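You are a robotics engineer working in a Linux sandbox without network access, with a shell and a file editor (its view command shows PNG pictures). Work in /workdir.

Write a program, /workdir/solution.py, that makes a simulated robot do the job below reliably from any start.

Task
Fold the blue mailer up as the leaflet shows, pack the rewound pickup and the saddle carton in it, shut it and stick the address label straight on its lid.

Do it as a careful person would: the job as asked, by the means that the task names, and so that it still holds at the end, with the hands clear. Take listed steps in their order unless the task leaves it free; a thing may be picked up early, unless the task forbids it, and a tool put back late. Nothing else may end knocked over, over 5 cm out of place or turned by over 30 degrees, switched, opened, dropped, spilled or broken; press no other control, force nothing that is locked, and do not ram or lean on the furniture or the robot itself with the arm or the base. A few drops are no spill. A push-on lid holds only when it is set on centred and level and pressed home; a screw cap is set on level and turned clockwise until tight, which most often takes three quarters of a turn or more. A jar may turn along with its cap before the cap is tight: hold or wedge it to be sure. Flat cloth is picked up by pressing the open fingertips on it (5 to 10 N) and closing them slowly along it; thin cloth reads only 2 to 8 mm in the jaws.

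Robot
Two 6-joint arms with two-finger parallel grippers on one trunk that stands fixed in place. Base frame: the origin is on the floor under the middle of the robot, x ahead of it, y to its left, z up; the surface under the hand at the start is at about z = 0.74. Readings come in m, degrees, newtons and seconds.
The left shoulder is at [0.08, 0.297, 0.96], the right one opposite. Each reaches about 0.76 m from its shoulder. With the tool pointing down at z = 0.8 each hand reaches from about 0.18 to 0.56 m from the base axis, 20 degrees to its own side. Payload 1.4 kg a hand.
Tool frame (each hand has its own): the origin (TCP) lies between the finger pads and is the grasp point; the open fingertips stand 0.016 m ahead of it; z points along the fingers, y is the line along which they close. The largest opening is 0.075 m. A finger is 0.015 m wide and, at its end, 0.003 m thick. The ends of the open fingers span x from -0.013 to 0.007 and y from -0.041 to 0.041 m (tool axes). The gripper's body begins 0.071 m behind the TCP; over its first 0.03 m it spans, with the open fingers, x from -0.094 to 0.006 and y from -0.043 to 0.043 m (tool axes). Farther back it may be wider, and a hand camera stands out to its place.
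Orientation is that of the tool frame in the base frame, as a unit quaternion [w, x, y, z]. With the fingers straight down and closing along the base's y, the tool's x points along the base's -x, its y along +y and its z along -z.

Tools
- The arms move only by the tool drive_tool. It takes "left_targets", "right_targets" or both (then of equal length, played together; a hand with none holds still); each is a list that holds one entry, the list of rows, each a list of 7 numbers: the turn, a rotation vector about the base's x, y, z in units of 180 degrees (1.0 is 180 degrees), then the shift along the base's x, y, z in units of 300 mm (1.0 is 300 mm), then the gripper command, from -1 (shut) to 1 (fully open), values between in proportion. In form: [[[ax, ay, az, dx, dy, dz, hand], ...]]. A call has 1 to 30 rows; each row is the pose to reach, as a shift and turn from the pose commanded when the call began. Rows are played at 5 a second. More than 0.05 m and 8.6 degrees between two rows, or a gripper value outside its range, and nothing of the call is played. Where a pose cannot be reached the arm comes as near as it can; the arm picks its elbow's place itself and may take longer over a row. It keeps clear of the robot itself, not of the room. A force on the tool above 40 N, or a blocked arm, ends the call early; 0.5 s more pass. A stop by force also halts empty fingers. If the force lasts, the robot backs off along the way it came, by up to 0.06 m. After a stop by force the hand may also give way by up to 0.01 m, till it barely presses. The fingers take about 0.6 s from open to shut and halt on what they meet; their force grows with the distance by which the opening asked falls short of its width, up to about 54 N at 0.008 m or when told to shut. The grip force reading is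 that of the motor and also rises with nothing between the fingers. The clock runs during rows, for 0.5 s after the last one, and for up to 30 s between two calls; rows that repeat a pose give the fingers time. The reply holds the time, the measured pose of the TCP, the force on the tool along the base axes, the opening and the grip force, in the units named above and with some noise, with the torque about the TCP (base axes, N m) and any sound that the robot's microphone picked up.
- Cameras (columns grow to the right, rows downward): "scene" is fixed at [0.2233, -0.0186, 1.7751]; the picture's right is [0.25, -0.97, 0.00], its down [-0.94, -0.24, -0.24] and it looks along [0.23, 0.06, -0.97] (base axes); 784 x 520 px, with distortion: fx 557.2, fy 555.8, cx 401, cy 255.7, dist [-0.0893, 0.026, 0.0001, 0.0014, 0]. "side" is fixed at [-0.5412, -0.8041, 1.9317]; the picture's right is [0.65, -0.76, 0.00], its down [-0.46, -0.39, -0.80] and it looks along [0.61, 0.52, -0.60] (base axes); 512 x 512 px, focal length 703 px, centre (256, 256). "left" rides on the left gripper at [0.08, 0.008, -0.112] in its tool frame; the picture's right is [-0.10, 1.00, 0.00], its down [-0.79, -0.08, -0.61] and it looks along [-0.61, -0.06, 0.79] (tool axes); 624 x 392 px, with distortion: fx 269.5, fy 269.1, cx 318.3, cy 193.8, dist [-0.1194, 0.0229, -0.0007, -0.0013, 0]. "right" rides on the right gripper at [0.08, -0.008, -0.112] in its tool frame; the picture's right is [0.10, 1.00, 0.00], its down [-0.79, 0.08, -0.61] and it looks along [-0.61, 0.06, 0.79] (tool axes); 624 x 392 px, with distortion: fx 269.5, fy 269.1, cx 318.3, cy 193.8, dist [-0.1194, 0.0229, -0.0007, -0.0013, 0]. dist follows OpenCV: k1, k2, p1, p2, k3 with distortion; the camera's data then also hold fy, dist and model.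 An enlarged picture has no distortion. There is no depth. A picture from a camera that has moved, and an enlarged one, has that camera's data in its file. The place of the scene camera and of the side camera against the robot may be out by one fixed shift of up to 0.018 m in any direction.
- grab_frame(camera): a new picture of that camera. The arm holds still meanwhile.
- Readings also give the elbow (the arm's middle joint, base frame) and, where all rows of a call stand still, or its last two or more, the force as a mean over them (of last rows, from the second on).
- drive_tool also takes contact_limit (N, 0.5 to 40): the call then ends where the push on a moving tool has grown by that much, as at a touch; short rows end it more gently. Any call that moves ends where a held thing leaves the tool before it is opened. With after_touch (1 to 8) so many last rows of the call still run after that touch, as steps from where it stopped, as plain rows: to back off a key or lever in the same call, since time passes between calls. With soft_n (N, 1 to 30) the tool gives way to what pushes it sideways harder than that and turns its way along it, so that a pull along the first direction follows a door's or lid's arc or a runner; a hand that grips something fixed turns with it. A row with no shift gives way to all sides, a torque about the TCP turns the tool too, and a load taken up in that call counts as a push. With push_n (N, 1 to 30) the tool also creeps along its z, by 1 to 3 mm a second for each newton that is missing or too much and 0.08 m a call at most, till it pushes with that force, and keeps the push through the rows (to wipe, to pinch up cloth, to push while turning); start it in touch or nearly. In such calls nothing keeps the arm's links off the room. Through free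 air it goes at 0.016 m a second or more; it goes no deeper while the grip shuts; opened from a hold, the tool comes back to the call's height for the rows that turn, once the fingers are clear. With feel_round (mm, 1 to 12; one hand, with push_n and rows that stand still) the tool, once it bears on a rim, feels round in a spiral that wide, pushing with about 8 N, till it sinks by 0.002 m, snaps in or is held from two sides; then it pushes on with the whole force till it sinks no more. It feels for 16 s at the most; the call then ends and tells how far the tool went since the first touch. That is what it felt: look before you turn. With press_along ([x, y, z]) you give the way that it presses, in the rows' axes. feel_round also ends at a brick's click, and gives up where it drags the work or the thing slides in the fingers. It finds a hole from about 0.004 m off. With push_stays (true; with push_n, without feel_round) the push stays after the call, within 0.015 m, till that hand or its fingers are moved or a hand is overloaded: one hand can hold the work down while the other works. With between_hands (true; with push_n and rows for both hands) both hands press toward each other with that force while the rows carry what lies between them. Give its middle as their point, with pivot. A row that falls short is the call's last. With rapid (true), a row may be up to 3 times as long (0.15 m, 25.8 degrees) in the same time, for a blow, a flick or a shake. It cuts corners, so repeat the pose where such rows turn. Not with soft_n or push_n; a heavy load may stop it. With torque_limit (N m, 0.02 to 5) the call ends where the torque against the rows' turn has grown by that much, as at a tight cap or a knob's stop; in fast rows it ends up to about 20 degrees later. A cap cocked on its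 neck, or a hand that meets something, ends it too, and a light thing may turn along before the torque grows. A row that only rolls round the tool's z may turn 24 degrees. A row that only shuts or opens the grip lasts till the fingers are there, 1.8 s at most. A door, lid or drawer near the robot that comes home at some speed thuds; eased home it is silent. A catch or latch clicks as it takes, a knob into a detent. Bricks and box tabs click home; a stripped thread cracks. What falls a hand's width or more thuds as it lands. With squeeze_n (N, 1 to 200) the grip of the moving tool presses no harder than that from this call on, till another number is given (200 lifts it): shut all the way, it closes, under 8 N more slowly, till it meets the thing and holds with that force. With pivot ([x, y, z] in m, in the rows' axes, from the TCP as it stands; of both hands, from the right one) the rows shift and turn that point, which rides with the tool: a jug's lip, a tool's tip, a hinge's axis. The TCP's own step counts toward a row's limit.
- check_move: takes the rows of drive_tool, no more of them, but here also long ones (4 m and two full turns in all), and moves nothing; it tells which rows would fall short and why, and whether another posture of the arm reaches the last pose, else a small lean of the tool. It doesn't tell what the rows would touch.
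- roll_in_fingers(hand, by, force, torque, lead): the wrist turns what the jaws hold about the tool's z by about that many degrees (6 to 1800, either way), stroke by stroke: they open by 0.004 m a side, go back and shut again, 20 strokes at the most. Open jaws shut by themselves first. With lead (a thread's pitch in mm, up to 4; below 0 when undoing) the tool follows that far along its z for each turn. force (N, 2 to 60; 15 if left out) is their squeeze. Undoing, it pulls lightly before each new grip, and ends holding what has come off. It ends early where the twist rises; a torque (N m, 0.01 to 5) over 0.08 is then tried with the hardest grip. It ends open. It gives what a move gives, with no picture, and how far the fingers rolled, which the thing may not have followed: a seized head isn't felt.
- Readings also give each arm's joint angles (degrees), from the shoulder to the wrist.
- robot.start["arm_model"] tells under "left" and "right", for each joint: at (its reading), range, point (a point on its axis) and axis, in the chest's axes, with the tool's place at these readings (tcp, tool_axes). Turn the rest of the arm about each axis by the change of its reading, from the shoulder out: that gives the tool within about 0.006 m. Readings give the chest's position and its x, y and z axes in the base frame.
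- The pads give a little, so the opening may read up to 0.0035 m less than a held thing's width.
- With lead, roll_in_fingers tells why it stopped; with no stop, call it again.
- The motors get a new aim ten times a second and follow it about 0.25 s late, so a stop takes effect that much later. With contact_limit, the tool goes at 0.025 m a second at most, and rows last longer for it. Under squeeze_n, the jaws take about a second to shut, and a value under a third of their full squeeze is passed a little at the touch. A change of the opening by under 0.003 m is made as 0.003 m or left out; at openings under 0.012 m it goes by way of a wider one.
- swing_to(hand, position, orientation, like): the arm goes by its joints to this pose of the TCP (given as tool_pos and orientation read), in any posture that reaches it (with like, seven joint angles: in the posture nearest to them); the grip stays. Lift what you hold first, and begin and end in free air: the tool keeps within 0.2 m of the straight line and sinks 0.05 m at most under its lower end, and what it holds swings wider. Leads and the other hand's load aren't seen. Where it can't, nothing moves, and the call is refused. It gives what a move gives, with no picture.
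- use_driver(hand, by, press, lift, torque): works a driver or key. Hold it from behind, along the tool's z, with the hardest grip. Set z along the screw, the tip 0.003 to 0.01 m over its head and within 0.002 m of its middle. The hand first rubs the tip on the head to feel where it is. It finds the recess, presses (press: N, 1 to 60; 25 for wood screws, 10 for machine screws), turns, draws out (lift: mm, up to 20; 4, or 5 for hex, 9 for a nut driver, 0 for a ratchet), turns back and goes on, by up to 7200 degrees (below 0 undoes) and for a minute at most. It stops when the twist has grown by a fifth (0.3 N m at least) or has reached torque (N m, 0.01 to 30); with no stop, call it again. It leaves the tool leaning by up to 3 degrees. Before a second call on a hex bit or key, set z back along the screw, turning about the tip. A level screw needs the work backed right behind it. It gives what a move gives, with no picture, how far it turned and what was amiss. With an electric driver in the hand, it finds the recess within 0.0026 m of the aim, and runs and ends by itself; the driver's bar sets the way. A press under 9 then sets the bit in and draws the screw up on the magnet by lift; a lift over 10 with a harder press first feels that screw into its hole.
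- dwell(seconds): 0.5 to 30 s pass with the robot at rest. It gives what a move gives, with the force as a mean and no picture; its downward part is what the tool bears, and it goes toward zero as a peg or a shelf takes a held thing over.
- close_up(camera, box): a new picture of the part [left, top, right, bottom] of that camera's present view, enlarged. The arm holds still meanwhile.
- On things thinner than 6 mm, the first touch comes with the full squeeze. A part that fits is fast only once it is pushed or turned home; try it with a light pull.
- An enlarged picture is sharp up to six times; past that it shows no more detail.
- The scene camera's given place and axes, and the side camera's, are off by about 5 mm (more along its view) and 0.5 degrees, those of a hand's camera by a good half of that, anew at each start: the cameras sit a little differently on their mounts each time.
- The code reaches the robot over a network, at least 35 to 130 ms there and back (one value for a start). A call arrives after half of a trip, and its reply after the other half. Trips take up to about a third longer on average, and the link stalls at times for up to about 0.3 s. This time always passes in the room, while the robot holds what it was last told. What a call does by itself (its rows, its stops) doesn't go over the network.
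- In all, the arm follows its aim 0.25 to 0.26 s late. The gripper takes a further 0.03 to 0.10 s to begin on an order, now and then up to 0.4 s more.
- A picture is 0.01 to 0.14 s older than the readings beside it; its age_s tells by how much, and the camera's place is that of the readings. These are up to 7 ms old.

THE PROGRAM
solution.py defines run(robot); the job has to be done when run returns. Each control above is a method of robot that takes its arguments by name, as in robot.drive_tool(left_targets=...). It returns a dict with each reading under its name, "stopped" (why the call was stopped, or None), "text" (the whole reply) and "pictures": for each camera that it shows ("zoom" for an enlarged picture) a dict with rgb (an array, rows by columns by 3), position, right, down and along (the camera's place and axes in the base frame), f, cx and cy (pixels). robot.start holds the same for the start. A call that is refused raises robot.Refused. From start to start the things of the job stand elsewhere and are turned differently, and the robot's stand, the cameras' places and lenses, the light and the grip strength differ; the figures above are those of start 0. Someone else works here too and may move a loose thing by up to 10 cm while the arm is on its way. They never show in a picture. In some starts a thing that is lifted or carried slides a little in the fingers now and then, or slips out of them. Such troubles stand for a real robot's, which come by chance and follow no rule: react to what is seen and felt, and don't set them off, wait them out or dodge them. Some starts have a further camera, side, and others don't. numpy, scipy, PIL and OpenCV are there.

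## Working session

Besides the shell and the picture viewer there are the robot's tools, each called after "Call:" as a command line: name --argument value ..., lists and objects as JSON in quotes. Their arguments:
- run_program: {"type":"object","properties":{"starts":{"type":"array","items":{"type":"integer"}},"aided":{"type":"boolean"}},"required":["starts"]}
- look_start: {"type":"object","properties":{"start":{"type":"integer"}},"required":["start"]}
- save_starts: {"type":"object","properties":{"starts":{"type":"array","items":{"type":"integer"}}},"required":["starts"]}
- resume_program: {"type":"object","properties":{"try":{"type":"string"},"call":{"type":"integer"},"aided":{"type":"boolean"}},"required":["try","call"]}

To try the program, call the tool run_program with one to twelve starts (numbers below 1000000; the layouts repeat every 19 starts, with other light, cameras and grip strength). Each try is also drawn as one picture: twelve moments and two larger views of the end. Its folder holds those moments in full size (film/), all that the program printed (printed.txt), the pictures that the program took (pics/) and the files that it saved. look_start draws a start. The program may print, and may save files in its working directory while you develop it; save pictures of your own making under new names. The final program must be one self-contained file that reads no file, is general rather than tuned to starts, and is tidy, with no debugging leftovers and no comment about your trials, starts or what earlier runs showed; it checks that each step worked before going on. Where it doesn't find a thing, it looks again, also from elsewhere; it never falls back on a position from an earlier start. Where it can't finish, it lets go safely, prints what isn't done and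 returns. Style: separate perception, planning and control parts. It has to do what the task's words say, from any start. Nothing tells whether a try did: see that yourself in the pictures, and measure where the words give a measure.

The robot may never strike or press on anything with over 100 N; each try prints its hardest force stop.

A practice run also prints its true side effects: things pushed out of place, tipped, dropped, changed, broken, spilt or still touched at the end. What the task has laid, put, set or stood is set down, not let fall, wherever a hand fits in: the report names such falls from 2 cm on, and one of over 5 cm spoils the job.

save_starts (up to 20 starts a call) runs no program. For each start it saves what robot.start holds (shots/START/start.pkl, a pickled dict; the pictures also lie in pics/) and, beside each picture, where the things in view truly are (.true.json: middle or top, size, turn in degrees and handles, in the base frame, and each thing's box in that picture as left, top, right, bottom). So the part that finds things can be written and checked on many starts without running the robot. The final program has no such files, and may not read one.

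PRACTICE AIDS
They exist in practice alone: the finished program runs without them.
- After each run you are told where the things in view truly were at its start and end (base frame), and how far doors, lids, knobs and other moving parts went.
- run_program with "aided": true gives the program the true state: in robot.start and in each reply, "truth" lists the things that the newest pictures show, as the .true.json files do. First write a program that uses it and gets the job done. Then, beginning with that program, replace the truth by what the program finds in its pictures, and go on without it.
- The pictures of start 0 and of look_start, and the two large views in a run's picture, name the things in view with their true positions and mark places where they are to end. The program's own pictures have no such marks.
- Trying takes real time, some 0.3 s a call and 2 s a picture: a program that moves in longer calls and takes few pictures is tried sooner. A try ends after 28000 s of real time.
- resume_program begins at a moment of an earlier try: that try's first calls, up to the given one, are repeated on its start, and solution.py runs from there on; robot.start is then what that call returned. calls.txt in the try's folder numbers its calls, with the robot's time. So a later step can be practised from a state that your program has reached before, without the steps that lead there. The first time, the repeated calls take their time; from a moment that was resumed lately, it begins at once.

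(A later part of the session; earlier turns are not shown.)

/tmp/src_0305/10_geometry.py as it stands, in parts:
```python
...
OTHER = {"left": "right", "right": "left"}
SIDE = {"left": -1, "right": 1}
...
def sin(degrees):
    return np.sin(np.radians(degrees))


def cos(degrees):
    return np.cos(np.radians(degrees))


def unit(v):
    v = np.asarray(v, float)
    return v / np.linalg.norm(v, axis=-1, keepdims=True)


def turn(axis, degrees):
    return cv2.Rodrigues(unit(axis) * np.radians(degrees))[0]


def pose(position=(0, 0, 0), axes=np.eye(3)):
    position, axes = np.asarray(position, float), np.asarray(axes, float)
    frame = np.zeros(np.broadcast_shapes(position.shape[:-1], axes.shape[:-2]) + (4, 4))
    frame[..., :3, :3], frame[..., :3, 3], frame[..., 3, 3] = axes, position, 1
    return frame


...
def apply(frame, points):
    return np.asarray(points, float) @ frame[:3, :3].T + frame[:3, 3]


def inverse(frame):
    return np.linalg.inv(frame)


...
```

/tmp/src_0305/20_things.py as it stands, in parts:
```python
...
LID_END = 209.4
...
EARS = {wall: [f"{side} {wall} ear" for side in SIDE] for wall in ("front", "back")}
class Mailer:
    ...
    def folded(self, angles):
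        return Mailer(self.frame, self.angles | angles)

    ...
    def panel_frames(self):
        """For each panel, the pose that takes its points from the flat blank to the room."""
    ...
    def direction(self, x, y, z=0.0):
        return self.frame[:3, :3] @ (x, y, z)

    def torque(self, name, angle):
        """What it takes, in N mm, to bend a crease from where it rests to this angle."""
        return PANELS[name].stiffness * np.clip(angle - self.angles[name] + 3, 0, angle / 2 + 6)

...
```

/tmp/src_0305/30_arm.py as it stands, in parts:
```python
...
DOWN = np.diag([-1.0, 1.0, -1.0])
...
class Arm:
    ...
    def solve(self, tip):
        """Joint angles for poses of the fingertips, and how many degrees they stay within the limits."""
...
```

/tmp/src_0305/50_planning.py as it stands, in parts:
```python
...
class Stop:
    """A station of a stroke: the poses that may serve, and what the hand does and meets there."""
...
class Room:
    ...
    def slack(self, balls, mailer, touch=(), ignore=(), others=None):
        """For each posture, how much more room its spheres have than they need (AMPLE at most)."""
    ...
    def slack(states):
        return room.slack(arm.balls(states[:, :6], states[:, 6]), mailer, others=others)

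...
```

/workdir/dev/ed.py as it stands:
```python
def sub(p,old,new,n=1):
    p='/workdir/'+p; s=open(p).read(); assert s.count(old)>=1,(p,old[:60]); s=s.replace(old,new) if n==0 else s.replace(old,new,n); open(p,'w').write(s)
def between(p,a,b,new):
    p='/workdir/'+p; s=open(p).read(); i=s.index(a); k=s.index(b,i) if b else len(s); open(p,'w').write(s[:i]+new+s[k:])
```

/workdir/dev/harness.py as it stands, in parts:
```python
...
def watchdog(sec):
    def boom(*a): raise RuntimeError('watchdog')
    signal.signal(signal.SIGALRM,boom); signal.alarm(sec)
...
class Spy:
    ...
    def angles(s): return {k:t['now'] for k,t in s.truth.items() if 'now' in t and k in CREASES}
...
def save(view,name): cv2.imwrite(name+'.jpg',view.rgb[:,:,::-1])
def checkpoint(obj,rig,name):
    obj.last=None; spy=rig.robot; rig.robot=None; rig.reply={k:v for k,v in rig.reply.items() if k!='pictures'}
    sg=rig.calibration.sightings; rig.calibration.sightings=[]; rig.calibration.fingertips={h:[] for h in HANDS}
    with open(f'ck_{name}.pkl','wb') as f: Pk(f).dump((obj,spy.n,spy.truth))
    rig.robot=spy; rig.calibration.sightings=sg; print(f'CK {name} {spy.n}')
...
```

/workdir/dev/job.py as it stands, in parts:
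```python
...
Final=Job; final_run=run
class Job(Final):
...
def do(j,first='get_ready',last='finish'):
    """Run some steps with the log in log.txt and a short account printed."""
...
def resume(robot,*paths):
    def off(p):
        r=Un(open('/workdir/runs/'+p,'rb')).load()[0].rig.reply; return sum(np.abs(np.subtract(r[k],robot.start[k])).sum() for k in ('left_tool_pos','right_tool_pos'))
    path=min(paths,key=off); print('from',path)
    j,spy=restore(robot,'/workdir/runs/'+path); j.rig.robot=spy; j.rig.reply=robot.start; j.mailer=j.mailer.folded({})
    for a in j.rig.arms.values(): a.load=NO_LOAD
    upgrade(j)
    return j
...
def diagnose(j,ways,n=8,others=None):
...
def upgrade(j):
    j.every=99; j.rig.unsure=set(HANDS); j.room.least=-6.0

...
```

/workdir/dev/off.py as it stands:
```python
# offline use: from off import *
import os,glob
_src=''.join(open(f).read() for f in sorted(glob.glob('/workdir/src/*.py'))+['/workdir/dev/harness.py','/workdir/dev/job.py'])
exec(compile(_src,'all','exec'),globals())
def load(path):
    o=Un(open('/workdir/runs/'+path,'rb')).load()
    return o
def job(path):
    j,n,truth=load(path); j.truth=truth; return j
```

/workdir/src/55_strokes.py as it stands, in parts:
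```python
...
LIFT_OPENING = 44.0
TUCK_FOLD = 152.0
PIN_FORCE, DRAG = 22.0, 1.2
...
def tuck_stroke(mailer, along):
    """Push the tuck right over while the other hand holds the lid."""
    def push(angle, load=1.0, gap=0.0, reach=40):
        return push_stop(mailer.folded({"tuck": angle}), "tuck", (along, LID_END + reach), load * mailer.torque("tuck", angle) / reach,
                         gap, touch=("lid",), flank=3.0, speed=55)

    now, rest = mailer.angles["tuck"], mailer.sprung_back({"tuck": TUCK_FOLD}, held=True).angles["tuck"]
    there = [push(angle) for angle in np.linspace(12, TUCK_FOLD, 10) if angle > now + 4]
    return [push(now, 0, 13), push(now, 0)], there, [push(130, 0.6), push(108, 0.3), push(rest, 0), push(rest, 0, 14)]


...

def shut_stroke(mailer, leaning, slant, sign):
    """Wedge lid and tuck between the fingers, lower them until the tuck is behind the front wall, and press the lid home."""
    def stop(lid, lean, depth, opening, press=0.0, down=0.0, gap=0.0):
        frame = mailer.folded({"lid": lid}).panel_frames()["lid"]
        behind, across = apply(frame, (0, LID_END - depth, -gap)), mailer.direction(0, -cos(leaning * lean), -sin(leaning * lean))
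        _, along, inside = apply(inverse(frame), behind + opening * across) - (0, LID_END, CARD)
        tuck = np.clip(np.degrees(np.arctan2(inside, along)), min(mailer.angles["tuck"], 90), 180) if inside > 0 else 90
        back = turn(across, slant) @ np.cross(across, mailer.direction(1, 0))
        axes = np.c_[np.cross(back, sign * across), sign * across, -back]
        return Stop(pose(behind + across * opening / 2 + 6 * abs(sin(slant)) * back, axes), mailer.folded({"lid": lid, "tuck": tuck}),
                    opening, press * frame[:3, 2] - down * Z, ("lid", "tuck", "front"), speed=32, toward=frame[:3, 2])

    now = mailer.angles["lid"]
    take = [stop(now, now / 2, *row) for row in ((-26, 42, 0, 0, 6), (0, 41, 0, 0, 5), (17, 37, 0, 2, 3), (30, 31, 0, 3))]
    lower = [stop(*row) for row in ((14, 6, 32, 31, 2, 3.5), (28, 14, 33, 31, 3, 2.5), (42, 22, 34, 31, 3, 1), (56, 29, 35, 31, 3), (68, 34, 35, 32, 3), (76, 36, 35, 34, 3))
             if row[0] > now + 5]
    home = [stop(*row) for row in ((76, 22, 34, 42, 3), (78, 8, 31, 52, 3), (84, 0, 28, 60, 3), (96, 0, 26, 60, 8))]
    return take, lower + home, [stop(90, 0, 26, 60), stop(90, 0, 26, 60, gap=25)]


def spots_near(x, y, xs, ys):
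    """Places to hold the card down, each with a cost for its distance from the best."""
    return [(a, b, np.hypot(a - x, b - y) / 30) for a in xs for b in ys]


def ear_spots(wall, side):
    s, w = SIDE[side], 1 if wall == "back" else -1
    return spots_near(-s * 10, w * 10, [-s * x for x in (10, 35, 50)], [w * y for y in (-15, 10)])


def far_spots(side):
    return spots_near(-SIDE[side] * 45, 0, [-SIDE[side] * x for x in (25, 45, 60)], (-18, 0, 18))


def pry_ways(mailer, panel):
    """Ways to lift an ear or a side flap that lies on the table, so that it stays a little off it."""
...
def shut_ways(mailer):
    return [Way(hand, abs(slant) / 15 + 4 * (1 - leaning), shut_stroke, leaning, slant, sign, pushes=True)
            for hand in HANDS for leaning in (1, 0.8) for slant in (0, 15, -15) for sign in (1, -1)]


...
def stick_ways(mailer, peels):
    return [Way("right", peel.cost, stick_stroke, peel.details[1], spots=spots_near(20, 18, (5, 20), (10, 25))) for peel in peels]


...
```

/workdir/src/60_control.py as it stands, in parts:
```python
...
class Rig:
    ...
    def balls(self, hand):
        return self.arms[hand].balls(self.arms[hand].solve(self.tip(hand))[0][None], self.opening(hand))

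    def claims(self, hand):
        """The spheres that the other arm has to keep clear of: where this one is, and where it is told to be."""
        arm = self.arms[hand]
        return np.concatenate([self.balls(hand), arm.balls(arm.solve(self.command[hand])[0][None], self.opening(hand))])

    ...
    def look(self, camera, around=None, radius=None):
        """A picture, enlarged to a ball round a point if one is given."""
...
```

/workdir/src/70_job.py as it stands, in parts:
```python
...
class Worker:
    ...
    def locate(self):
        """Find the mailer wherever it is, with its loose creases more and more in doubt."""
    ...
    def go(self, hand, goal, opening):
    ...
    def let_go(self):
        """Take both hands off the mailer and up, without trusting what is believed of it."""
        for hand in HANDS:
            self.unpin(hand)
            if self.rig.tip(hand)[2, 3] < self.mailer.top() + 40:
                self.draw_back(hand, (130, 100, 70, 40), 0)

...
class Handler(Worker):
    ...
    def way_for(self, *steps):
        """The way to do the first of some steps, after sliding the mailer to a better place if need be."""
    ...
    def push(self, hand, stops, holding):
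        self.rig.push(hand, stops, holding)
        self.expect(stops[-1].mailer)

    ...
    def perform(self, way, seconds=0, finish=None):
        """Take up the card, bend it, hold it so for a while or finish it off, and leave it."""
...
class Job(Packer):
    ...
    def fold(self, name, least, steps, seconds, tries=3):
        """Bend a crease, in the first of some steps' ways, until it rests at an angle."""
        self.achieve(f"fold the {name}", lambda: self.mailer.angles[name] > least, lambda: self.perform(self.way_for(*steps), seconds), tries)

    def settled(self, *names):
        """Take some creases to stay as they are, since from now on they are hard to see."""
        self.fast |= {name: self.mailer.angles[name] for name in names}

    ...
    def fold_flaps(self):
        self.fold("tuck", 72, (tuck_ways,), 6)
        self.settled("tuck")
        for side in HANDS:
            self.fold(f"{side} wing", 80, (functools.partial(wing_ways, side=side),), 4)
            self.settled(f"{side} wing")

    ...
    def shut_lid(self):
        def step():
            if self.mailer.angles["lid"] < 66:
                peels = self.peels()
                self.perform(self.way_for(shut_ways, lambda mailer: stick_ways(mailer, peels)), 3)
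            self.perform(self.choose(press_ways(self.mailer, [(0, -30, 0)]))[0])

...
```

```bash
cd /workdir && python3 - <<'EOF'
import sys; sys.path.insert(0,'dev')
from ed import *
between('src/55_strokes.py','def shut_stroke(','def spots_near(','''def shut_stroke(mailer, leaning, slant, sign):
    """One finger bends the tuck and the other lowers the lid until the tuck is behind the front wall; then the lid is pressed home.

    The tuck is bent no further than it must be, since its spring is what keeps the lid shut."""
    def stop(state, behind, across, opening, force, toward):
        back = turn(across, slant) @ np.cross(across, mailer.direction(1, 0))
        axes = np.c_[np.cross(back, sign * across), sign * across, -back]
        return Stop(pose(behind + across * opening / 2 + 6 * abs(sin(slant)) * back, axes), state, opening, force,
                    ("lid", "tuck", "front"), speed=32, toward=toward)

    def on_tuck(lid, tuck, reach, lean, room, gap=0.0):
        state, across = mailer.folded({"lid": lid, "tuck": tuck}), mailer.direction(0, -cos(leaning * lean), -sin(leaning * lean))
        frames = state.panel_frames()
        ahead, inward = apply(frames["tuck"], (0, LID_END + reach, 0)), frames["lid"][:3, 2]
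        opening = room + apply(inverse(frames["lid"]), ahead)[2] / (inward @ across)
        bend = mailer.torque("tuck", tuck) / reach * (gap == 0)
        lower = max(mailer.torque("lid", lid) - bend * (reach + 100 * cos(tuck)), 0) / 68 * (room == 0)
        return stop(state, ahead - opening * across + gap * Z, across, opening, bend * frames["tuck"][:3, 2] + (lower + 0.8 * (room == 0)) * inward,
                    -Z if room else inward)

    def on_lid(lid, lean, depth, opening, press=0.0, gap=0.0):
        state, across = mailer.folded({"lid": lid, "tuck": max(164 - 0.82 * lid, 89)}), mailer.direction(0, -cos(leaning * lean), -sin(leaning * lean))
        frame = state.panel_frames()["lid"]
        return stop(state, apply(frame, (0, LID_END - depth, -gap)), across, opening, press * frame[:3, 2], frame[:3, 2])

    lid, tuck = mailer.angles["lid"], mailer.angles["tuck"]
    take = [on_tuck(lid, tuck, 38, 0, 14, gap) for gap in (24, 3)]
    bend = [on_tuck(lid + lowered * max(48 - lid, 0), tuck + bent * (TUCK_ENTRY - tuck), 39, lean, room) for lowered, bent, lean, room
            in ((0.25, 0.1, 0, 14), (0.55, 0.25, 0, 11), (0.78, 0.45, 3, 3), (0.9, 0.7, 12, 0), (1, 1, 24, 0))]
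    lower = [on_tuck(57, TUCK_ENTRY, 37, 31, 0), on_tuck(65, TUCK_ENTRY, 35, 35, 0), on_tuck(72, TUCK_ENTRY - 3, 31, 33, 0)]
    home = [on_lid(*row) for row in ((75, 20, 34, 44, 3), (78, 8, 31, 52, 3), (84, 0, 28, 60, 3), (96, 0, 26, 60, 8))]
    return take, bend + lower + home, [on_lid(90, 0, 26, 60), on_lid(90, 0, 26, 60, gap=25)]


''')
sub('src/55_strokes.py','TUCK_FOLD = 152.0','TUCK_FOLD, TUCK_ENTRY = 114.0, 119.0')
sub('src/55_strokes.py','''    """Push the tuck right over while the other hand holds the lid."""''','''    """Push the tuck over while the other hand holds the lid."""''')
sub('src/55_strokes.py','np.linspace(12, TUCK_FOLD, 10)','np.linspace(12, TUCK_FOLD, 8)')
sub('src/55_strokes.py','[push(130, 0.6), push(108, 0.3), push(rest, 0), push(rest, 0, 14)]','[push(98, 0.6), push(80, 0.3), push(rest, 0), push(rest, 0, 14)]')
sub('src/70_job.py','self.fold("tuck", 72, (tuck_ways,), 6)','self.fold("tuck", 54, (tuck_ways,), 5)')
sub('src/70_job.py','stick_ways(mailer, peels)), 3)','stick_ways(mailer, peels)), 15)')
EOF
cat > /tmp/a.py <<'EOF'
import sys; sys.path.insert(0,'/workdir/dev')
from off import *
j=job('086_start7/ck_fold_flaps.pkl'); upgrade(j)
m=j.mailer.folded({'tuck':63}); I=inverse(m.frame)
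for st in sum(shut_stroke(m,1,0,-1),[]):
    T=I@st.pose; L=inverse(st.mailer.panel_frames()['lid'])
    fs=[apply(st.pose,(0,s*st.opening/2,0)) for s in (1,-1)]
    print(f"lid {st.mailer.angles['lid']:.0f} tuck {st.mailer.angles['tuck']:.0f} o {st.opening:.0f}",*[apply(I,f)[1:] for f in fs],'rear on lid',apply(L,fs[0])[1:]-(LID_END,0),'F',(I[:3,:3]@st.force)[1:])
j.mailer=m; diagnose(j,shut_ways(m),6)
EOF
python3 /tmp/a.py
```

```text
lid 0 tuck 63 o 49 [ 63.7 201. ] [ 15.2 201. ] rear on lid [ 41.6 -14.4] F [0. 0.]
lid 0 tuck 63 o 49 [ 63.7 180. ] [ 15.2 180. ] rear on lid [ 20.6 -14.1] F [0. 0.]
lid 12 tuck 69 o 52 [ 41.7 163.6] [-10.4 163.6] rear on lid [  3.7 -13.6] F [-0.1 -0.6]
lid 26 tuck 77 o 55 [ 21.3 139.5] [-33.6 139.5] rear on lid [-15.2  -9.8] F [ 0.3 -1.2]
lid 37 tuck 88 o 52 [  8.6 118. ] [-43.7 115.3] rear on lid [-27.9  -2.4] F [ 1.2 -1.6]
lid 43 tuck 102 o 47 [  4.  108.9] [-41.9  99.1] rear on lid [-32.   0.] F [ 1.7 -2.6]
lid 48 tuck 119 o 40 [  2.  103.1] [-34.4  86.9] rear on lid [-34.6   0. ] F [ 2.4 -3. ]
lid 57 tuck 119 o 38 [-4.6 95.1] [-37.5  75.3] rear on lid [-34.3  -0. ] F [ 2.9 -2.9]
lid 65 tuck 119 o 38 [-8.  86.7] [-39.1  64.9] rear on lid [-35.4  -0. ] F [ 3.3 -2.8]
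lid 72 tuck 116 o 39 [-9.  78.7] [-41.6  57.6] rear on lid [-37.4   0. ] F [ 4.  -2.7]
lid 75 tuck 102 o 44 [-13.2  76.4] [-54.6  61.4] rear on lid [-34.   0.] F [-0.7 -2.9]
lid 78 tuck 100 o 52 [-17.   73.6] [-68.5  66.4] rear on lid [-31.   0.] F [-0.6 -2.9]
lid 84 tuck 95 o 60 [-21.1  66.8] [-81.1  66.8] rear on lid [-28.   0.] F [-0.3 -3. ]
lid 96 tuck 89 o 60 [-23.1  51.5] [-83.1  51.5] rear on lid [-26.   0.] F [ 1.  -7.9]
lid 90 tuck 90 o 60 [-23.5  59.2] [-83.5  59.2] rear on lid [-26.   0.] F [0. 0.]
lid 90 tuck 90 o 60 [-24.   84.2] [-84.   84.2] rear on lid [-26. -25.] F [0. 0.]
l [1, 0, -1] 16 0.6
l [0.8, 0, -1] 16 0.6
l [1, 15, -1] 16 0.3
l [0.8, 15, -1] 16 0.3
l [1, -15, -1] 16 0=j3:-10 1=j3:-5 2=j3:2
l [0.8, -15, -1] 16 0=j3:-10 1=j3:-5 2=j3:2
```

```bash
cd /workdir && python3 - <<'EOF'
import sys; sys.path.insert(0,'dev')
from ed import *
between('src/55_strokes.py','def shut_stroke(','def spots_near(','''def shut_stroke(mailer, leaning, slant, sign):
    """One finger bends the tuck and the other lowers the lid until the tuck is behind the front wall; then the lid is pressed home.

    The tuck is bent no further than it must be, since its spring is what keeps the lid shut."""
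    def stop(state, behind, across, opening, press):
        back = turn(across, slant) @ np.cross(across, mailer.direction(1, 0))
        axes = np.c_[np.cross(back, sign * across), sign * across, -back]
        return Stop(pose(behind + across * opening / 2 + 6 * abs(sin(slant)) * back, axes), state, opening, -press * Z,
                    ("lid", "tuck", "front"), speed=32, toward=unit(state.panel_frames()["lid"][:3, 2] - Z / 2))

    def on_tuck(lid, tuck, reach, lean, room, press, gap=0.0):
        state, across = mailer.folded({"lid": lid, "tuck": tuck}), mailer.direction(0, -cos(leaning * lean), -sin(leaning * lean))
        frames = state.panel_frames()
        ahead = apply(frames["tuck"], (0, LID_END + reach, 0))
        opening = room + apply(inverse(frames["lid"]), ahead)[2] / (frames["lid"][:3, 2] @ across)
        return stop(state, ahead - opening * across + gap * Z, across, opening, press)

    def on_lid(lid, lean, depth, opening, press=0.0, gap=0.0):
        state, across = mailer.folded({"lid": lid, "tuck": max(164 - 0.82 * lid, 89)}), mailer.direction(0, -cos(leaning * lean), -sin(leaning * lean))
        return stop(state, apply(state.panel_frames()["lid"], (0, LID_END - depth, -gap)), across, opening, press)

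    lid, tuck = mailer.angles["lid"], mailer.angles["tuck"]
    take = [on_tuck(lid, tuck, 38, 0, 14, 0, gap) for gap in (24, 3)]
    bend = [on_tuck(lid + lowered * max(48 - lid, 0), tuck + bent * (TUCK_ENTRY - tuck), 39, *row) for lowered, bent, *row
            in ((0.25, 0.1, 0, 14, 1.5), (0.55, 0.25, 0, 11, 2), (0.78, 0.45, 3, 3, 2.5), (0.9, 0.7, 12, 0, 3), (1, 1, 24, 0, 3.5))]
    lower = [on_tuck(lid, TUCK_ENTRY, reach, lean, 0, 3.5) for lid, reach, lean in ((57, 37, 31), (65, 35, 35), (72, 31, 35))]
    home = [on_lid(*row) for row in ((75, 20, 34, 44, 3), (78, 8, 31, 52, 3), (84, 0, 28, 60, 3), (96, 0, 26, 60, 8))]
    return take, bend + lower + home, [on_lid(90, 0, 26, 60), on_lid(90, 0, 26, 60, gap=25)]


''')
EOF
cat > dev/r.py <<'EOF'
def run(robot):
    watchdog(1500); j=resume(robot,*[f'084_start{s}/ck_pack.pkl' for s in (1,7,3,12)]); j.settled(*EARS["front"], *EARS["back"])
    do(j,'fold_flaps','fold_flaps'); os.rename('log.txt','log0.txt'); j.loud=1
    j.perform(j.way_for(shut_ways),15); j.let_go(); j.locate(); checkpoint(j,j.rig,'shut')
EOF
dev/mk.sh dev/r.py
```

```text
03:16:08
```

Call:
resume_program --try "084_start7" --call 294 --aided true

```text
start 7: the program ran to its end; ended at 1073 s after 124 calls; force stops 0; side effects: none; picture: runs/087_start7/film.png
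truly, at the start (base frame, m): blue mailer middle [0.234, -0.015, 0.741], turned -70.0 degrees; rewound pickup middle [0.356, 0.325, 0.748], turned 11.0 degrees; blue mailer inside top [0.237, -0.014, 0.743], turned -70.0 degrees; saddle carton middle [0.481, 0.313, 0.748], turned -137.0 degrees; address label middle [0.423, -0.294, 0.815], turned -74.0 degrees; blue mailer right outer wall middle [0.272, -0.121, 0.741], turned to -0.0 degrees (shut 90.0, open 0.0); blue mailer right back ear middle [0.343, -0.085, 0.741], turned to 0.0 degrees (shut 90.0, open 0.0); blue mailer back wall middle [0.31, 0.012, 0.741], turned to -0.0 degrees (shut 90.0, open 0.0); blue mailer right wall top middle [0.283, -0.152, 0.741], turned to -0.0 degrees (shut 90.0, open 0.0); blue mailer right front ear middle [0.194, -0.139, 0.741], turned to -0.0 degrees (shut 90.0, open 0.0); blue mailer front wall middle [0.158, -0.043, 0.741], turned to 0.0 degrees (shut 90.0, open 0.0); blue mailer right inner wall middle [0.294, -0.181, 0.741], turned to -0.0 degrees (shut 90.0, open 0.0); blue mailer left back ear middle [0.273, 0.108, 0.741], turned to 0.0 degrees (shut 90.0, open 0.0); blue mailer left lid wing middle [0.352, 0.127, 0.741], turned to 0.0 degrees (shut 90.0, open 0.0); blue mailer right lid wing middle [0.416, -0.048, 0.741], turned to 0.0 degrees (shut 90.0, open 0.0); blue mailer lid middle [0.384, 0.039, 0.741], turned to -0.0 degrees (shut 90.0, open 0.0)
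truly, at the end (base frame, m): blue mailer middle [0.385, 0.142, 0.741], turned -68.0 degrees; rewound pickup middle [0.37, 0.138, 0.751], turned -64.0 degrees; saddle carton middle [0.406, 0.148, 0.751], turned 111.0 degrees; address label middle [0.423, -0.294, 0.815], turned -74.0 degrees; machine head middle [0.31, -0.441, 0.763], turned -86.0 degrees; machine head middle [0.309, -0.495, 0.763], turned -96.0 degrees; machine head middle [0.31, -0.545, 0.763], turned -87.0 degrees; blue mailer left wall top middle [0.355, 0.216, 0.8], turned to 79.1 degrees (shut 90.0, open 0.0); machine head middle [0.31, -0.598, 0.763], turned -93.0 degrees; label feeder middle [0.464, -0.282, 0.777], turned -74.0 degrees; blue mailer left outer wall middle [0.354, 0.219, 0.771], turned to 89.6 degrees (shut 90.0, open 0.0); blue mailer left inner wall middle [0.357, 0.213, 0.773], turned to 100.0 degrees (shut 90.0, open 0.0); blue mailer left back ear middle [0.382, 0.227, 0.769], turned to 89.5 degrees (shut 90.0, open 0.0); blue mailer left lid wing middle [0.359, 0.21, 0.776], turned to 89.0 degrees (shut 90.0, open 0.0); blue mailer left front ear middle [0.328, 0.205, 0.769], turned to 89.5 degrees (shut 90.0, open 0.0); ukulele neck middle [0.21, -0.652, 0.767], turned -90.0 degrees
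truly, parts that move: blue mailer right outer wall turns from 90 (shut) to 0 (open) degrees: -0 at the start, -0 to 89.6 on the way, 89.6 at the end; blue mailer right back ear turns from 90 (shut) to 0 (open) degrees: 0 at the start, 0 to 89.5 on the way, 89.4 at the end; blue mailer back wall turns from 90 (shut) to 0 (open) degrees: -0 at the start, -0 to 91.3 on the way, 91.3 at the end; blue mailer right wall top turns from 90 (shut) to 0 (open) degrees: -0 at the start, -0 to 80.3 on the way, 80.3 at the end; blue mailer right front ear turns from 90 (shut) to 0 (open) degrees: -0 at the start, -0 to 89.5 on the way, 89.4 at the end; blue mailer front wall turns from 90 (shut) to 0 (open) degrees: 0 at the start, 0 to 91.2 on the way, 89.2 at the end; blue mailer right inner wall turns from 90 (shut) to 0 (open) degrees: -0 at the start, -0 to 99 on the way, 98.9 at the end; blue mailer left back ear turns from 90 (shut) to 0 (open) degrees: 0 at the start, 0 to 89.5 on the way, 89.5 at the end
from 084_start7/ck_pack.pkl
fold_flaps:393 OK 160s
cost 0.7
WAY left shut_stroke[1,0,-1] (377,132,-69) 0@-180c-180 12@-90c-180 35@-90c-180 0@-180c-180
[397] seen l d[-4,4,1]y-1 
[398] 2/2 l[1,39,183] e[1,-1,2] F[1,0,1] o47.2 M[1,-2]y0t0 
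[399] push 1.5N l[0,18,162] e[0,2,-3] F[2,1,1] o50.0 M[1,-2]y0t0 lid=6/12
[400] push 2.0N l[0,-3,141] e[0,4,0] F[3,3,3] o53.3 M[1,-2]y0t0 lid=14/26
[401] push 3.0N l[0,-15,120] e[0,3,3] F[2,1,4] o53.3 M[1,-2]y0t0 lid=27/37
[402] push 3.8N l[0,-17,118] e[0,1,0] F[-1,0,3] o53.3 M[1,-2]y0t0 lid=29/37
[403] push 4.6N l[-1,-27,102] e[-1,-8,-3] F[5,3,3] o45.4 M[2,-3]y0t0 lid=46/43
[404] push 3.9N l[-2,-26,88] e[-2,-10,-7] F[3,1,3] o40.0 M[0,4]y-1t0 lid=58/48
[405] push 1.9N l[-2,-23,85] e[-2,-2,-1] F[1,0,2] o38.9 M[0,9]y0t0 lid=61/57
[406] push 1.6N l[-1,-24,78] e[-1,0,3] F[0,0,4] o36.4 M[1,11]y0t0 lid=66/65
[407] push 2.0N l[-1,-25,70] e[-1,0,1] F[-4,-3,4] o36.0 M[1,12]y0t0 lid=73/72
[408] push 1.9N l[0,-30,70] e[0,3,1] F[-1,0,0] o45.4 M[1,11]y0t0 lid=74/75
[409] push 2.2N l[1,-37,72] e[1,5,2] F[0,1,1] o52.6 M[1,10]y0t0 lid=75/78
[410] push 3.3N l[1,-44,66] e[1,7,-1] F[-1,-1,1] o59.8 M[1,8]y0t0 lid=83/84
[411] push 8.1N l[2,-45,55] e[2,8,4] F[0,1,10] o59.8 M[1,8]y0t0 lid=91/96
[413] 2/2 l[-4,-52,81] e[-4,2,-3] F[-3,-1,-2] o59.8 M[1,8]y0t0 lid=91/90
[414] seen l d[1,4,0]y0 lid=92
CK 414 414
[418] seen s d[-2,-1,2]y0 lid=92
CK shut 418
```

```bash
cd /workdir; grep -v WAY runs/087_start7/log0.txt | cut -c1-170 | head -12
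```

```text
===== fold_flaps
cost 4.2
[299] seen r d[3,5,0]y0 
[300] 4/4 r[60,50,108] e[1,0,3] F[1,0,0] o2.2 M[0,2]y1t0 
[301] 1/1 r[61,49,106] e[2,0,1] F[1,-2,5] o2.2 M[-1,2]y1t0 
[303] seen l d[2,3,0]y-0 
[304] 2/2 l[9,53,198] e[-1,1,-2] F[0,2,0] o0.0 M[-1,0]y0t0 
[328] push 5.2N H[-1,-2,0]r[1,0,1]o2.5 l[8,12,147] e[-2,8,2] F[-1,-1,6] o0.0 M[-1,-2]y1t0 tuck=110/114
[331] 4/4 l[9,16,192] e[-1,-1,1] F[-2,-3,0] o0.0 M[-1,-2]y1t0 tuck=64/63
[332] seen l d[-4,0,0]y1 lid=4 tuck=62
CK 332 332
cost 4.4
```

```bash
cd /workdir && python3 - <<'EOF'
import sys; sys.path.insert(0,'dev')
from ed import *
sub('src/55_strokes.py',''', opening, -press * Z,
                    ("lid", "tuck", "front"), speed=32, toward=unit(state.panel_frames()["lid"][:3, 2] - Z / 2))''',''', opening, -press * Z,
                    ("lid", "tuck", "front"), speed=32)''')
sub('src/55_strokes.py','114.0, 119.0','114.0, 127.0')
sub('src/55_strokes.py','max(48 - lid, 0)','max(45 - lid, 0)')
sub('src/55_strokes.py','((0.25, 0.1, 0, 14, 1.5), (0.55, 0.25, 0, 11, 2), (0.78, 0.45, 3, 3, 2.5), (0.9, 0.7, 12, 0, 3), (1, 1, 24, 0, 3.5))','((0.22, 0.1, 0, 14, 1.5), (0.5, 0.23, 0, 11, 2), (0.75, 0.42, 3, 3, 2.5), (0.88, 0.68, 11, 0, 3), (1, 1, 22, 0, 3))')
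sub('src/55_strokes.py','lean, 0, 3.5) for lid, reach, lean in ((57, 37, 31), (65, 35, 35), (72, 31, 35))','lean, 0, 3) for lid, reach, lean in ((55, 38, 30), (65, 36, 35), (73, 32, 35))')
EOF
cat >> dev/job.py <<'EOF'
def peek(j,hand):
    """dev: a side view of the box with a free hand"""
    s=SIDE[hand]; arm=j.rig.arms[hand]
    for lean,d in itertools.product((30,20,10,0),(190,220,160)):
        tip=j.mailer.frame@pose((s*d,-25,60),turn(Y,s*lean)@turn(Z,90+90*s)@DOWN); q,sl=arm.solve(tip)
        if sl>5 and j.room.slack(arm.balls(q[None],75),j.mailer,others=j.rig.claims(OTHER[hand]))[0]>5:
            j.go(hand,tip,75); return True
EOF
cat > dev/r.py <<'EOF'
def run(robot):
    watchdog(1500); j=resume(robot,*[f'084_start{s}/ck_pack.pkl' for s in (1,7,3,12)]); j.settled(*EARS["front"], *EARS["back"])
    do(j,'fold_flaps','fold_flaps'); os.rename('log.txt','log0.txt'); j.loud=1
    def take_up(h,st):
        if peek(j,OTHER[h]): save(j.rig.look(OTHER[h]),'peek')
        Job.take_up(j,h,st)
    peels=j.peels(); way=j.way_for(shut_ways, lambda mailer: stick_ways(mailer, peels))
    j.take_up=take_up; pf=Final.perform; Final.perform(j,way,15); del j.take_up
    j.let_go(); j.locate(); checkpoint(j,j.rig,'shut'); j.loud=0; do(j,'label')
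EOF
dev/mk.sh dev/r.py
```

```text
03:22:15
```

Call:
resume_program --try "084_start1" --call 320 --aided true

```text
start 1: the program ran to its end; ended at 1222 s after 146 calls; force stops 0; side effects: none; picture: runs/088_start1/film.png
truly, at the start (base frame, m): blue mailer middle [0.305, -0.059, 0.741], turned -92.0 degrees; rewound pickup middle [0.241, 0.216, 0.748], turned -56.0 degrees; blue mailer inside top [0.309, -0.059, 0.743], turned -92.0 degrees; saddle carton middle [0.501, 0.115, 0.748], turned 38.0 degrees; address label middle [0.454, -0.279, 0.815], turned -86.0 degrees; blue mailer right back ear middle [0.38, -0.164, 0.741], turned to 0.0 degrees (shut 90.0, open 0.0); blue mailer left inner wall middle [0.312, 0.117, 0.741], turned to -0.0 degrees (shut 90.0, open 0.0); blue mailer left wall top middle [0.311, 0.086, 0.741], turned to -0.0 degrees (shut 90.0, open 0.0); blue mailer left outer wall middle [0.309, 0.053, 0.741], turned to -0.0 degrees (shut 90.0, open 0.0); blue mailer right outer wall middle [0.3, -0.171, 0.741], turned to -0.0 degrees (shut 90.0, open 0.0); blue mailer right wall top middle [0.299, -0.204, 0.741], turned to -0.0 degrees (shut 90.0, open 0.0); blue mailer right inner wall middle [0.298, -0.235, 0.741], turned to -0.0 degrees (shut 90.0, open 0.0); blue mailer left front ear middle [0.23, 0.046, 0.741], turned to -0.0 degrees (shut 90.0, open 0.0); blue mailer left back ear middle [0.388, 0.04, 0.741], turned to 0.0 degrees (shut 90.0, open 0.0); blue mailer right lid wing middle [0.461, -0.158, 0.741], turned to 0.0 degrees (shut 90.0, open 0.0); blue mailer back wall middle [0.385, -0.062, 0.741], turned to -0.0 degrees (shut 90.0, open 0.0)
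truly, at the end (base frame, m): blue mailer middle [0.327, 0.047, 0.741], turned -89.0 degrees; rewound pickup middle [0.317, 0.05, 0.751], turned 90.0 degrees; blue mailer inside top [0.331, 0.047, 0.743], turned -89.0 degrees; saddle carton middle [0.351, 0.041, 0.751], turned -91.0 degrees; address label middle [0.454, -0.279, 0.815], turned -86.0 degrees; machine head middle [0.309, -0.541, 0.763], turned -86.0 degrees; machine head middle [0.309, -0.595, 0.763], turned -96.0 degrees; label feeder middle [0.497, -0.276, 0.777], turned -86.0 degrees; machine head middle [0.309, -0.645, 0.763], turned -87.0 degrees; blue mailer left lid wing middle [0.347, 0.12, 0.845], turned to 86.0 degrees (shut 90.0, open 0.0); blue mailer left wall top middle [0.326, 0.127, 0.8], turned to 79.2 degrees (shut 90.0, open 0.0); machine head middle [0.309, -0.699, 0.763], turned -93.0 degrees; blue mailer left outer wall middle [0.326, 0.13, 0.771], turned to 89.6 degrees (shut 90.0, open 0.0); blue mailer left front ear middle [0.296, 0.126, 0.769], turned to 89.5 degrees (shut 90.0, open 0.0); blue mailer left inner wall middle [0.326, 0.123, 0.773], turned to 100.0 degrees (shut 90.0, open 0.0); blue mailer left back ear middle [0.355, 0.127, 0.769], turned to 89.5 degrees (shut 90.0, open 0.0)
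truly, parts that move: blue mailer right back ear turns from 90 (shut) to 0 (open) degrees: 0 at the start, -2.6 to 137.5 on the way, 89.4 at the end; blue mailer left inner wall turns from 90 (shut) to 0 (open) degrees: -0 at the start, -0 to 110.6 on the way, 100 at the end; blue mailer left wall top turns from 90 (shut) to 0 (open) degrees: -0 at the start, -0 to 87.7 on the way, 79.2 at the end; blue mailer left outer wall turns from 90 (shut) to 0 (open) degrees: -0 at the start, -0.1 to 99.3 on the way, 89.6 at the end; blue mailer right outer wall turns from 90 (shut) to 0 (open) degrees: -0 at the start, -0.1 to 90.6 on the way, 89.6 at the end; blue mailer right wall top turns from 90 (shut) to 0 (open) degrees: -0 at the start, -0 to 99.2 on the way, 80.4 at the end; blue mailer right inner wall turns from 90 (shut) to 0 (open) degrees: -0 at the start, -0 to 107.9 on the way, 98.8 at the end; blue mailer left front ear turns from 90 (shut) to 0 (open) degrees: -0 at the start, -11.1 to 156.3 on the way, 89.5 at the end
 tool; the commanded pose is now the measured one']
[427] push 1.7N l[1,8,137] e[1,21,17] F[1,3,8] o49.8 M[1,-5]y0t0 lid=5/34
[428] push 6.5N l[0,8,136] e[1,20,16] F[0,3,11] o49.8 M[1,-5]y0t0 lid=5/34
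[429] push 8.5N l[0,8,136] e[0,20,16] F[-3,-2,13] o49.8 M[1,-5]y0t0 lid=5/34
  !![430] stopped in row 3 (left hand): the held thing left the tool; the commanded pose is now the measured one ['stopped in row 3 (left hand): the held thing left the tool; the commanded pose is now the measured one']
[431] push 8.5N l[-2,-6,103] e[-1,8,-4] F[-1,3,5] o45.1 M[-1,-19]y1t0 lid=11/40
  !![432] stopped in row 3 (left hand): the held thing left the tool; the commanded pose is now the measured one ['stopped in row 3 (left hand): the held thing left the tool; the commanded pose is now the measured one']
[433] push 7.4N l[-4,-16,87] e[-3,-5,-11] F[-2,-1,4] o34.9 M[-2,-39]y0t0 lid=16/45
[434] push 5.0N l[-3,-20,82] e[-3,-3,-6] F[2,2,4] o34.9 M[-2,-39]y0t0 lid=24/55
[435] push 3.9N l[-3,-21,77] e[-3,-1,1] F[1,2,6] o35.1 M[-2,-39]y0t0 lid=30/65
[436] push 4.0N l[-2,-19,72] e[-2,3,4] F[-2,-1,6] o35.1 M[-2,-39]y0t0 lid=31/73
[437] push 4.8N l[-2,-19,72] e[-2,3,4] F[0,2,7] o35.1 M[-2,-39]y0t0 lid=31/73
[438] push 5.6N l[-3,-19,71] e[-2,3,3] F[-1,1,8] o35.2 M[-2,-39]y0t0 lid=32/73
[439] push 6.2N l[-3,-19,71] e[-3,3,3] F[-1,0,5] o35.2 M[-2,-39]y0t0 lid=32/73
[440] push 6.7N l[-3,-23,74] e[-2,11,3] F[-2,1,6] o43.7 M[-2,-43]y-1t0 lid=19/75
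[441] push 7.5N l[-3,-23,74] e[-2,11,3] F[1,1,8] o43.7 M[-2,-43]y0t0 lid=19/75
[442] push 8.3N l[-3,-24,73] e[-3,11,3] F[-2,1,7] o43.7 M[-2,-43]y0t0 lid=19/75
[443] push 8.5N l[-3,-24,74] e[-3,11,3] F[0,1,7] o43.7 M[-2,-43]y0t0 lid=19/75
[444] push 8.5N l[-4,-26,77] e[-3,17,5] F[-2,-1,10] o52.5 M[-2,-43]y-1t0 lid=10/78
[445] push 8.5N l[-3,-26,80] e[-3,25,12] F[1,2,11] o59.8 M[-2,-43]y-1t0 lid=4/84
[446] push 8.5N l[-1,-20,78] e[-1,33,25] F[-1,-1,17] o60.0 M[-2,-43]y-1t8 lid=14/96
[448] 2/2 l[-1,-46,83] e[-1,8,-2] F[0,1,0] o59.8 M[-6,-62]y-4t0 lid=8/90
[449] UNSEEN l d[0,0,0]y-0 lid=90?12!8
[450] seen s d[-7,-67,0]y-4 lid=5
[458] seen s d[-1,-7,0]y3 lid=9
CK shut 458
[458] stick the label on: no place for the mailer where the card can be reached.
[460] stick the label on: no place for the mailer where the card can be reached.
[462] stick the label on: no place for the mailer where the card can be reached.
[464] stick the label on: no place for the mailer where the card can be reached.
FAILED label [466] Trouble('could not stick the label on') 46s
```

```bash
cd /workdir; grep -E "push|seen" runs/088_start1/log0.txt | cut -c1-170 | head -12; cat runs/088_start1/log.txt | cut -c1-170
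```

```text
[324] seen l d[1,1,-2]y0 
[329] seen r d[0,1,-1]y1 
[354] push 6.5N H[1,-3,0]r[1,0,-1]o2.4 r[-7,11,145] e[3,10,2] F[-2,3,6] o0.0 M[-2,-1]y-1t0 tuck=118/114
[358] seen r d[1,-1,1]y-2 tuck=72
[361] seen r d[-2,3,2]y-1 
[365] seen l d[4,-3,-2]y-1 
[382] push 2.8N H[-2,-3,0]r[0,0,0]o2.4 l[-45,34,108] e[-2,3,3] F[-1,-3,2] o0.0 M[-1,2]y1t0 lw=147/155
[386] seen l d[-3,3,0]y0 lw=86
[391] seen l d[-1,2,2]y1 
[395] seen r d[-1,-3,0]y0 
[412] push 2.6N H[1,-2,0]r[0,0,0]o2.4 r[43,35,104] e[1,4,-1] F[1,3,-2] o0.0 M[1,1]y-0t0 rw=151/155
[416] seen r d[3,1,-3]y-1 rw=90
===== label
cost inf
r [(45, -20, -1)] 11 0=tuck:-10b36 1=tuck:-6b60
Trying again to stick the label on: no place for the mailer where the card can be reached.
[460] seen s d[0,0,0]y0 lid=9
cost inf
r [(45, -20, -1)] 11 0=tuck:-10b36 1=tuck:-6b60
Trying again to stick the label on: no place for the mailer where the card can be reached.
[462] seen s d[0,0,0]y-0 lid=9
cost inf
r [(45, -20, -1)] 11 0=tuck:-10b36 1=tuck:-6b60
Trying again to stick the label on: no place for the mailer where the card can be reached.
[464] seen s d[0,0,0]y-0 lid=9
cost inf
r [(45, -20, -1)] 11 0=tuck:-10b36 1=tuck:-6b60
Trying again to stick the label on: no place for the mailer where the card can be reached.
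[466] seen s d[0,0,0]y0 lid=9
  File "solution.py", line 2777, in do
    print('=====',name); getattr(j,name)(); checkpoint(j,j.rig,name); marks.append(f'{name}:{j.rig.robot.n}')
                         ~~~~~~~~~~~~~~~^^
  File "solution.py", line 2598, in label
    self.achieve("stick the label on", lambda: self.labelled, self.stick_label)
    ~~~~~~~~~~~~^^^^^^^^^^^^^^^^^^^^^^^^^^^^^^^^^^^^^^^^^^^^^^^^^^^^^^^^^^^^^^^
  File "solution.py", line 2376, in achieve
    raise Trouble(f"could not {aim}")
<run_path>.Trouble: could not stick the label on

CK fail 466
```

```bash
cd /workdir && head -22 runs/088_start1/printed.txt | cut -c1-200; ls runs/088_start1 runs/088_start1/pics | head -50; sed -n '410,440p' runs/088_start1/calls.txt | cut -c1-150
```

```text
from 084_start1/ck_pack.pkl
fold_flaps:416 OK 155s
cost 1.5
WAY left shut_stroke[1,15,-1] (404,32,-89) 15@-180c-180 19@-145c177 38@-115c171 15@-180c-180
[420] seen l d[-1,4,3]y-0 
[423] 2/2 l[1,39,180] e[1,0,3] F[0,0,1] o50.7 M[0,-2]y0t0 
[424] push 1.5N l[1,21,159] e[1,1,-2] F[3,5,2] o53.7 M[0,-2]y0t0 lid=6/10
[425] push 1.4N l[1,3,141] e[1,3,-1] F[2,4,2] o53.7 M[0,-2]y0t0 lid=10/22
  !![426] stopped in row 5 (left hand): the held thing left the tool; the commanded pose is now the measured one ['stopped in row 5 (left hand): the held thing left the tool; the commanded pose is now
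[427] push 1.7N l[1,8,137] e[1,21,17] F[1,3,8] o49.8 M[1,-5]y0t0 lid=5/34
[428] push 6.5N l[0,8,136] e[1,20,16] F[0,3,11] o49.8 M[1,-5]y0t0 lid=5/34
[429] push 8.5N l[0,8,136] e[0,20,16] F[-3,-2,13] o49.8 M[1,-5]y0t0 lid=5/34
  !![430] stopped in row 3 (left hand): the held thing left the tool; the commanded pose is now the measured one ['stopped in row 3 (left hand): the held thing left the tool; the commanded pose is now
[431] push 8.5N l[-2,-6,103] e[-1,8,-4] F[-1,3,5] o45.1 M[-1,-19]y1t0 lid=11/40
  !![432] stopped in row 3 (left hand): the held thing left the tool; the commanded pose is now the measured one ['stopped in row 3 (left hand): the held thing left the tool; the commanded pose is now
[433] push 7.4N l[-4,-16,87] e[-3,-5,-11] F[-2,-1,4] o34.9 M[-2,-39]y0t0 lid=16/45
[434] push 5.0N l[-3,-20,82] e[-3,-3,-6] F[2,2,4] o34.9 M[-2,-39]y0t0 lid=24/55
[435] push 3.9N l[-3,-21,77] e[-3,-1,1] F[1,2,6] o35.1 M[-2,-39]y0t0 lid=30/65
[436] push 4.0N l[-2,-19,72] e[-2,3,4] F[-2,-1,6] o35.1 M[-2,-39]y0t0 lid=31/73
[437] push 4.8N l[-2,-19,72] e[-2,3,4] F[0,2,7] o35.1 M[-2,-39]y0t0 lid=31/73
[438] push 5.6N l[-3,-19,71] e[-2,3,3] F[-1,1,8] o35.2 M[-2,-39]y0t0 lid=32/73
[439] push 6.2N l[-3,-19,71] e[-3,3,3] F[-1,0,5] o35.2 M[-2,-39]y0t0 lid=32/73
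runs/088_start1:
calls.txt
ck_358.pkl
ck_386.pkl
ck_416.pkl
ck_fail.pkl
ck_fold_flaps.pkl
ck_shut.pkl
film
film.png
log.txt
log0.txt
peek.jpg
pics
printed.txt
solution.py
views

runs/088_start1/pics:
374_left.json
374_left.png
379_right.json
379_right.png
409_right.json
409_right.png
412_right.json
412_right.png
416_left.json
416_left.png
437_left.json
437_left.png
443_left.json
443_left.png
447_right.json
447_right.png
468_right.json
468_right.png
473_left.json
473_left.png
475_right.json
475_right.png
502_left.json
502_left.png
503_zoom.json
503_zoom.png
511_scene.json
511_scene.png
512_zoom.json
512_zoom.png
513_scene.json
410 1090.9 s drive_tool
411 1091.7 s drive_tool
412 1092.6 s drive_tool
413 1097.2 s dwell
414 1098.3 s drive_tool
415 1100.5 s drive_tool
416 1100.5 s grab_frame
417 1104.1 s drive_tool
418 1107.5 s drive_tool
419 1110.1 s drive_tool
420 1110.2 s grab_frame
421 1114.7 s drive_tool
422 1114.8 s grab_frame
423 1117.1 s drive_tool
424 1118.7 s drive_tool
425 1120.2 s drive_tool
426 1122.4 s drive_tool
427 1123.8 s drive_tool
428 1124.9 s drive_tool
429 1125.9 s drive_tool
430 1128.0 s drive_tool
431 1129.4 s drive_tool
432 1131.1 s drive_tool
433 1132.7 s drive_tool
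434 1133.8 s drive_tool
435 1134.8 s drive_tool
436 1135.7 s drive_tool
437 1136.5 s drive_tool
438 1137.2 s drive_tool
439 1138.0 s drive_tool
440 1139.9 s drive_tool
```

View /workdir/runs/088_start1/peek.jpg

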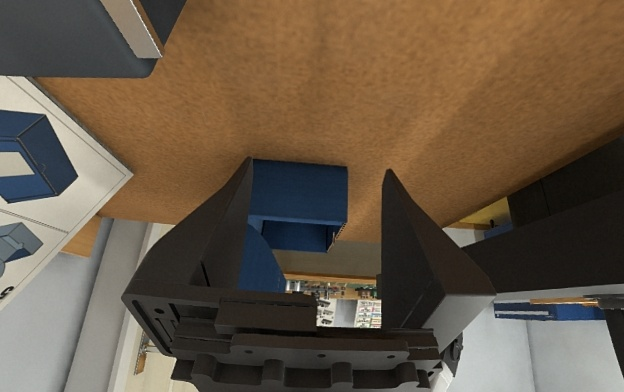

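```bash
cd /workdir && python3 - <<'EOF'
import sys,re; sys.path.insert(0,'dev')
from ed import *
old=open('/tmp/src_0305/55_strokes.py').read()
s=old[old.index('def shut_stroke('):old.index('def spots_near(')]
s=s.replace('''and press the lid home."""''','''and press the lid home.

    The tuck is bent no further than it must be, since its spring is what keeps the lid shut."""''')
s=s.replace('''min(mailer.angles["tuck"], 90), 180) if inside''','''min(mailer.angles["tuck"], 90), 180) if inside''')
s=s.replace('((-26, 42, 0, 0, 6), (0, 41, 0, 0, 5), (17, 37, 0, 2, 3), (30, 31, 0, 3))','((-44, 42, 0, 0, 6), (-16, 42, 0, 0, 6), (0, 41, 0, 2, 4), (14, 39, 0, 3, 2), (25, 37, 0, 3.5))')
s=s.replace('((14, 6, 32, 31, 2, 3.5), (28, 14, 33, 31, 3, 2.5), (42, 22, 34, 31, 3, 1), (56, 29, 35, 31, 3), (68, 34, 35, 32, 3), (76, 36, 35, 34, 3))','((14, 6, 27, 36, 2, 3), (28, 14, 30, 35, 3, 2), (42, 22, 32, 35, 3, 1), (56, 29, 34, 34, 3), (68, 34, 35, 34, 3), (76, 36, 35, 35, 3))')
between('src/55_strokes.py','def shut_stroke(','def spots_near(',s)
sub('src/55_strokes.py','TUCK_FOLD, TUCK_ENTRY = 114.0, 127.0','TUCK_FOLD = 120.0')
EOF
cat > /tmp/a.py <<'EOF'
import sys; sys.path.insert(0,'/workdir/dev')
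from off import *
j=job('088_start1/ck_fold_flaps.pkl'); upgrade(j)
m=j.mailer.folded({'tuck':63}); I=inverse(m.frame)
for st in sum(shut_stroke(m,1,0,-1),[]):
    T=I@st.pose; L=inverse(st.mailer.panel_frames()['lid'])
    fs=[apply(st.pose,(0,s*st.opening/2,0)) for s in (1,-1)]
    print(f"lid {st.mailer.angles['lid']:.0f} tuck {st.mailer.angles['tuck']:.0f} o {st.opening:.0f}",*[apply(I,f)[1:] for f in fs],'r',round(np.linalg.norm(apply(L,fs[1])[1:]-(LID_END,1.3))),'F',(I[:3,:3]@st.force)[1:])
j.mailer=m; diagnose(j,shut_ways(m),6)
EOF
python3 /tmp/a.py
cat > dev/r.py <<'EOF'
def run(robot):
    watchdog(1500); j=resume(robot,*[f'084_start{s}/ck_pack.pkl' for s in (1,7,3,12)]); j.settled(*EARS["front"], *EARS["back"])
    do(j,'fold_flaps','fold_flaps'); os.rename('log.txt','log0.txt'); j.loud=1
    do(j,'shut_lid','shut_lid'); os.rename('log.txt','log1.txt'); j.loud=0
    if j.rig.robot.angles()['lid']>85: do(j,'label')
EOF
dev/mk.sh dev/r.py
```

```text
lid 0 tuck 63 o 42 [ 55.3 203.3] [ 13.3 203.3] r 57 F [0. 0.]
lid 0 tuck 63 o 42 [ 55.8 175.3] [ 13.8 175.3] r 39 F [0. 0.]
lid 0 tuck 89 o 41 [ 54.  159.3] [ 13.  159.3] r 36 F [ 0. -2.]
lid 0 tuck 111 o 39 [ 52.3 145.2] [ 13.3 145.2] r 38 F [ 0. -3.]
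lid 0 tuck 125 o 37 [ 50.5 134.2] [ 13.5 134.2] r 43 F [ 0.  -3.5]
lid 14 tuck 123 o 36 [ 32.9 130. ] [ -3.  126.3] r 40 F [-1.9 -3.5]
lid 28 tuck 124 o 35 [ 17.7 121. ] [-16.3 112.6] r 39 F [-2.6 -3.5]
lid 42 tuck 123 o 35 [  5.1 109.8] [-27.4  96.7] r 37 F [-2.2 -3. ]
lid 56 tuck 123 o 34 [-4.2 96.2] [-33.9  79.7] r 34 F [-1.6 -2.5]
lid 68 tuck 122 o 34 [-9.7 83.7] [-37.9  64.7] r 31 F [-1.1 -2.8]
lid 76 tuck 117 o 35 [-12.6  75.1] [-40.9  54.5] r 28 F [-0.7 -2.9]
lid 76 tuck 89 o 42 [-13.5  75.3] [-52.5  59.6] r 23 F [-0.7 -2.9]
lid 78 tuck 63 o 52 [-17.   73.6] [-68.5  66.4] r 24 F [-0.6 -2.9]
lid 84 tuck 63 o 60 [-21.1  66.8] [-81.1  66.8] r 32 F [-0.3 -3. ]
lid 96 tuck 90 o 60 [-23.1  51.5] [-83.1  51.5] r 35 F [ 1.  -7.9]
lid 90 tuck 90 o 60 [-23.5  59.2] [-83.5  59.2] r 34 F [0. 0.]
lid 90 tuck 90 o 60 [-24.   84.2] [-84.   84.2] r 44 F [0. 0.]
l [1, 15, -1] 17 0.8
l [0.8, 15, -1] 17 0.7
r [1, -15, 1] 17 0=j3:-90 1=j3:-5
r [0.8, -15, 1] 17 0=j3:-90 1=j3:-5
l [1, 0, -1] 17 0=j3:-90 1=j3:-8 2=j3:0
l [0.8, 0, -1] 17 0=j3:-90 1=j3:-8 2=j3:0
03:36:40
```

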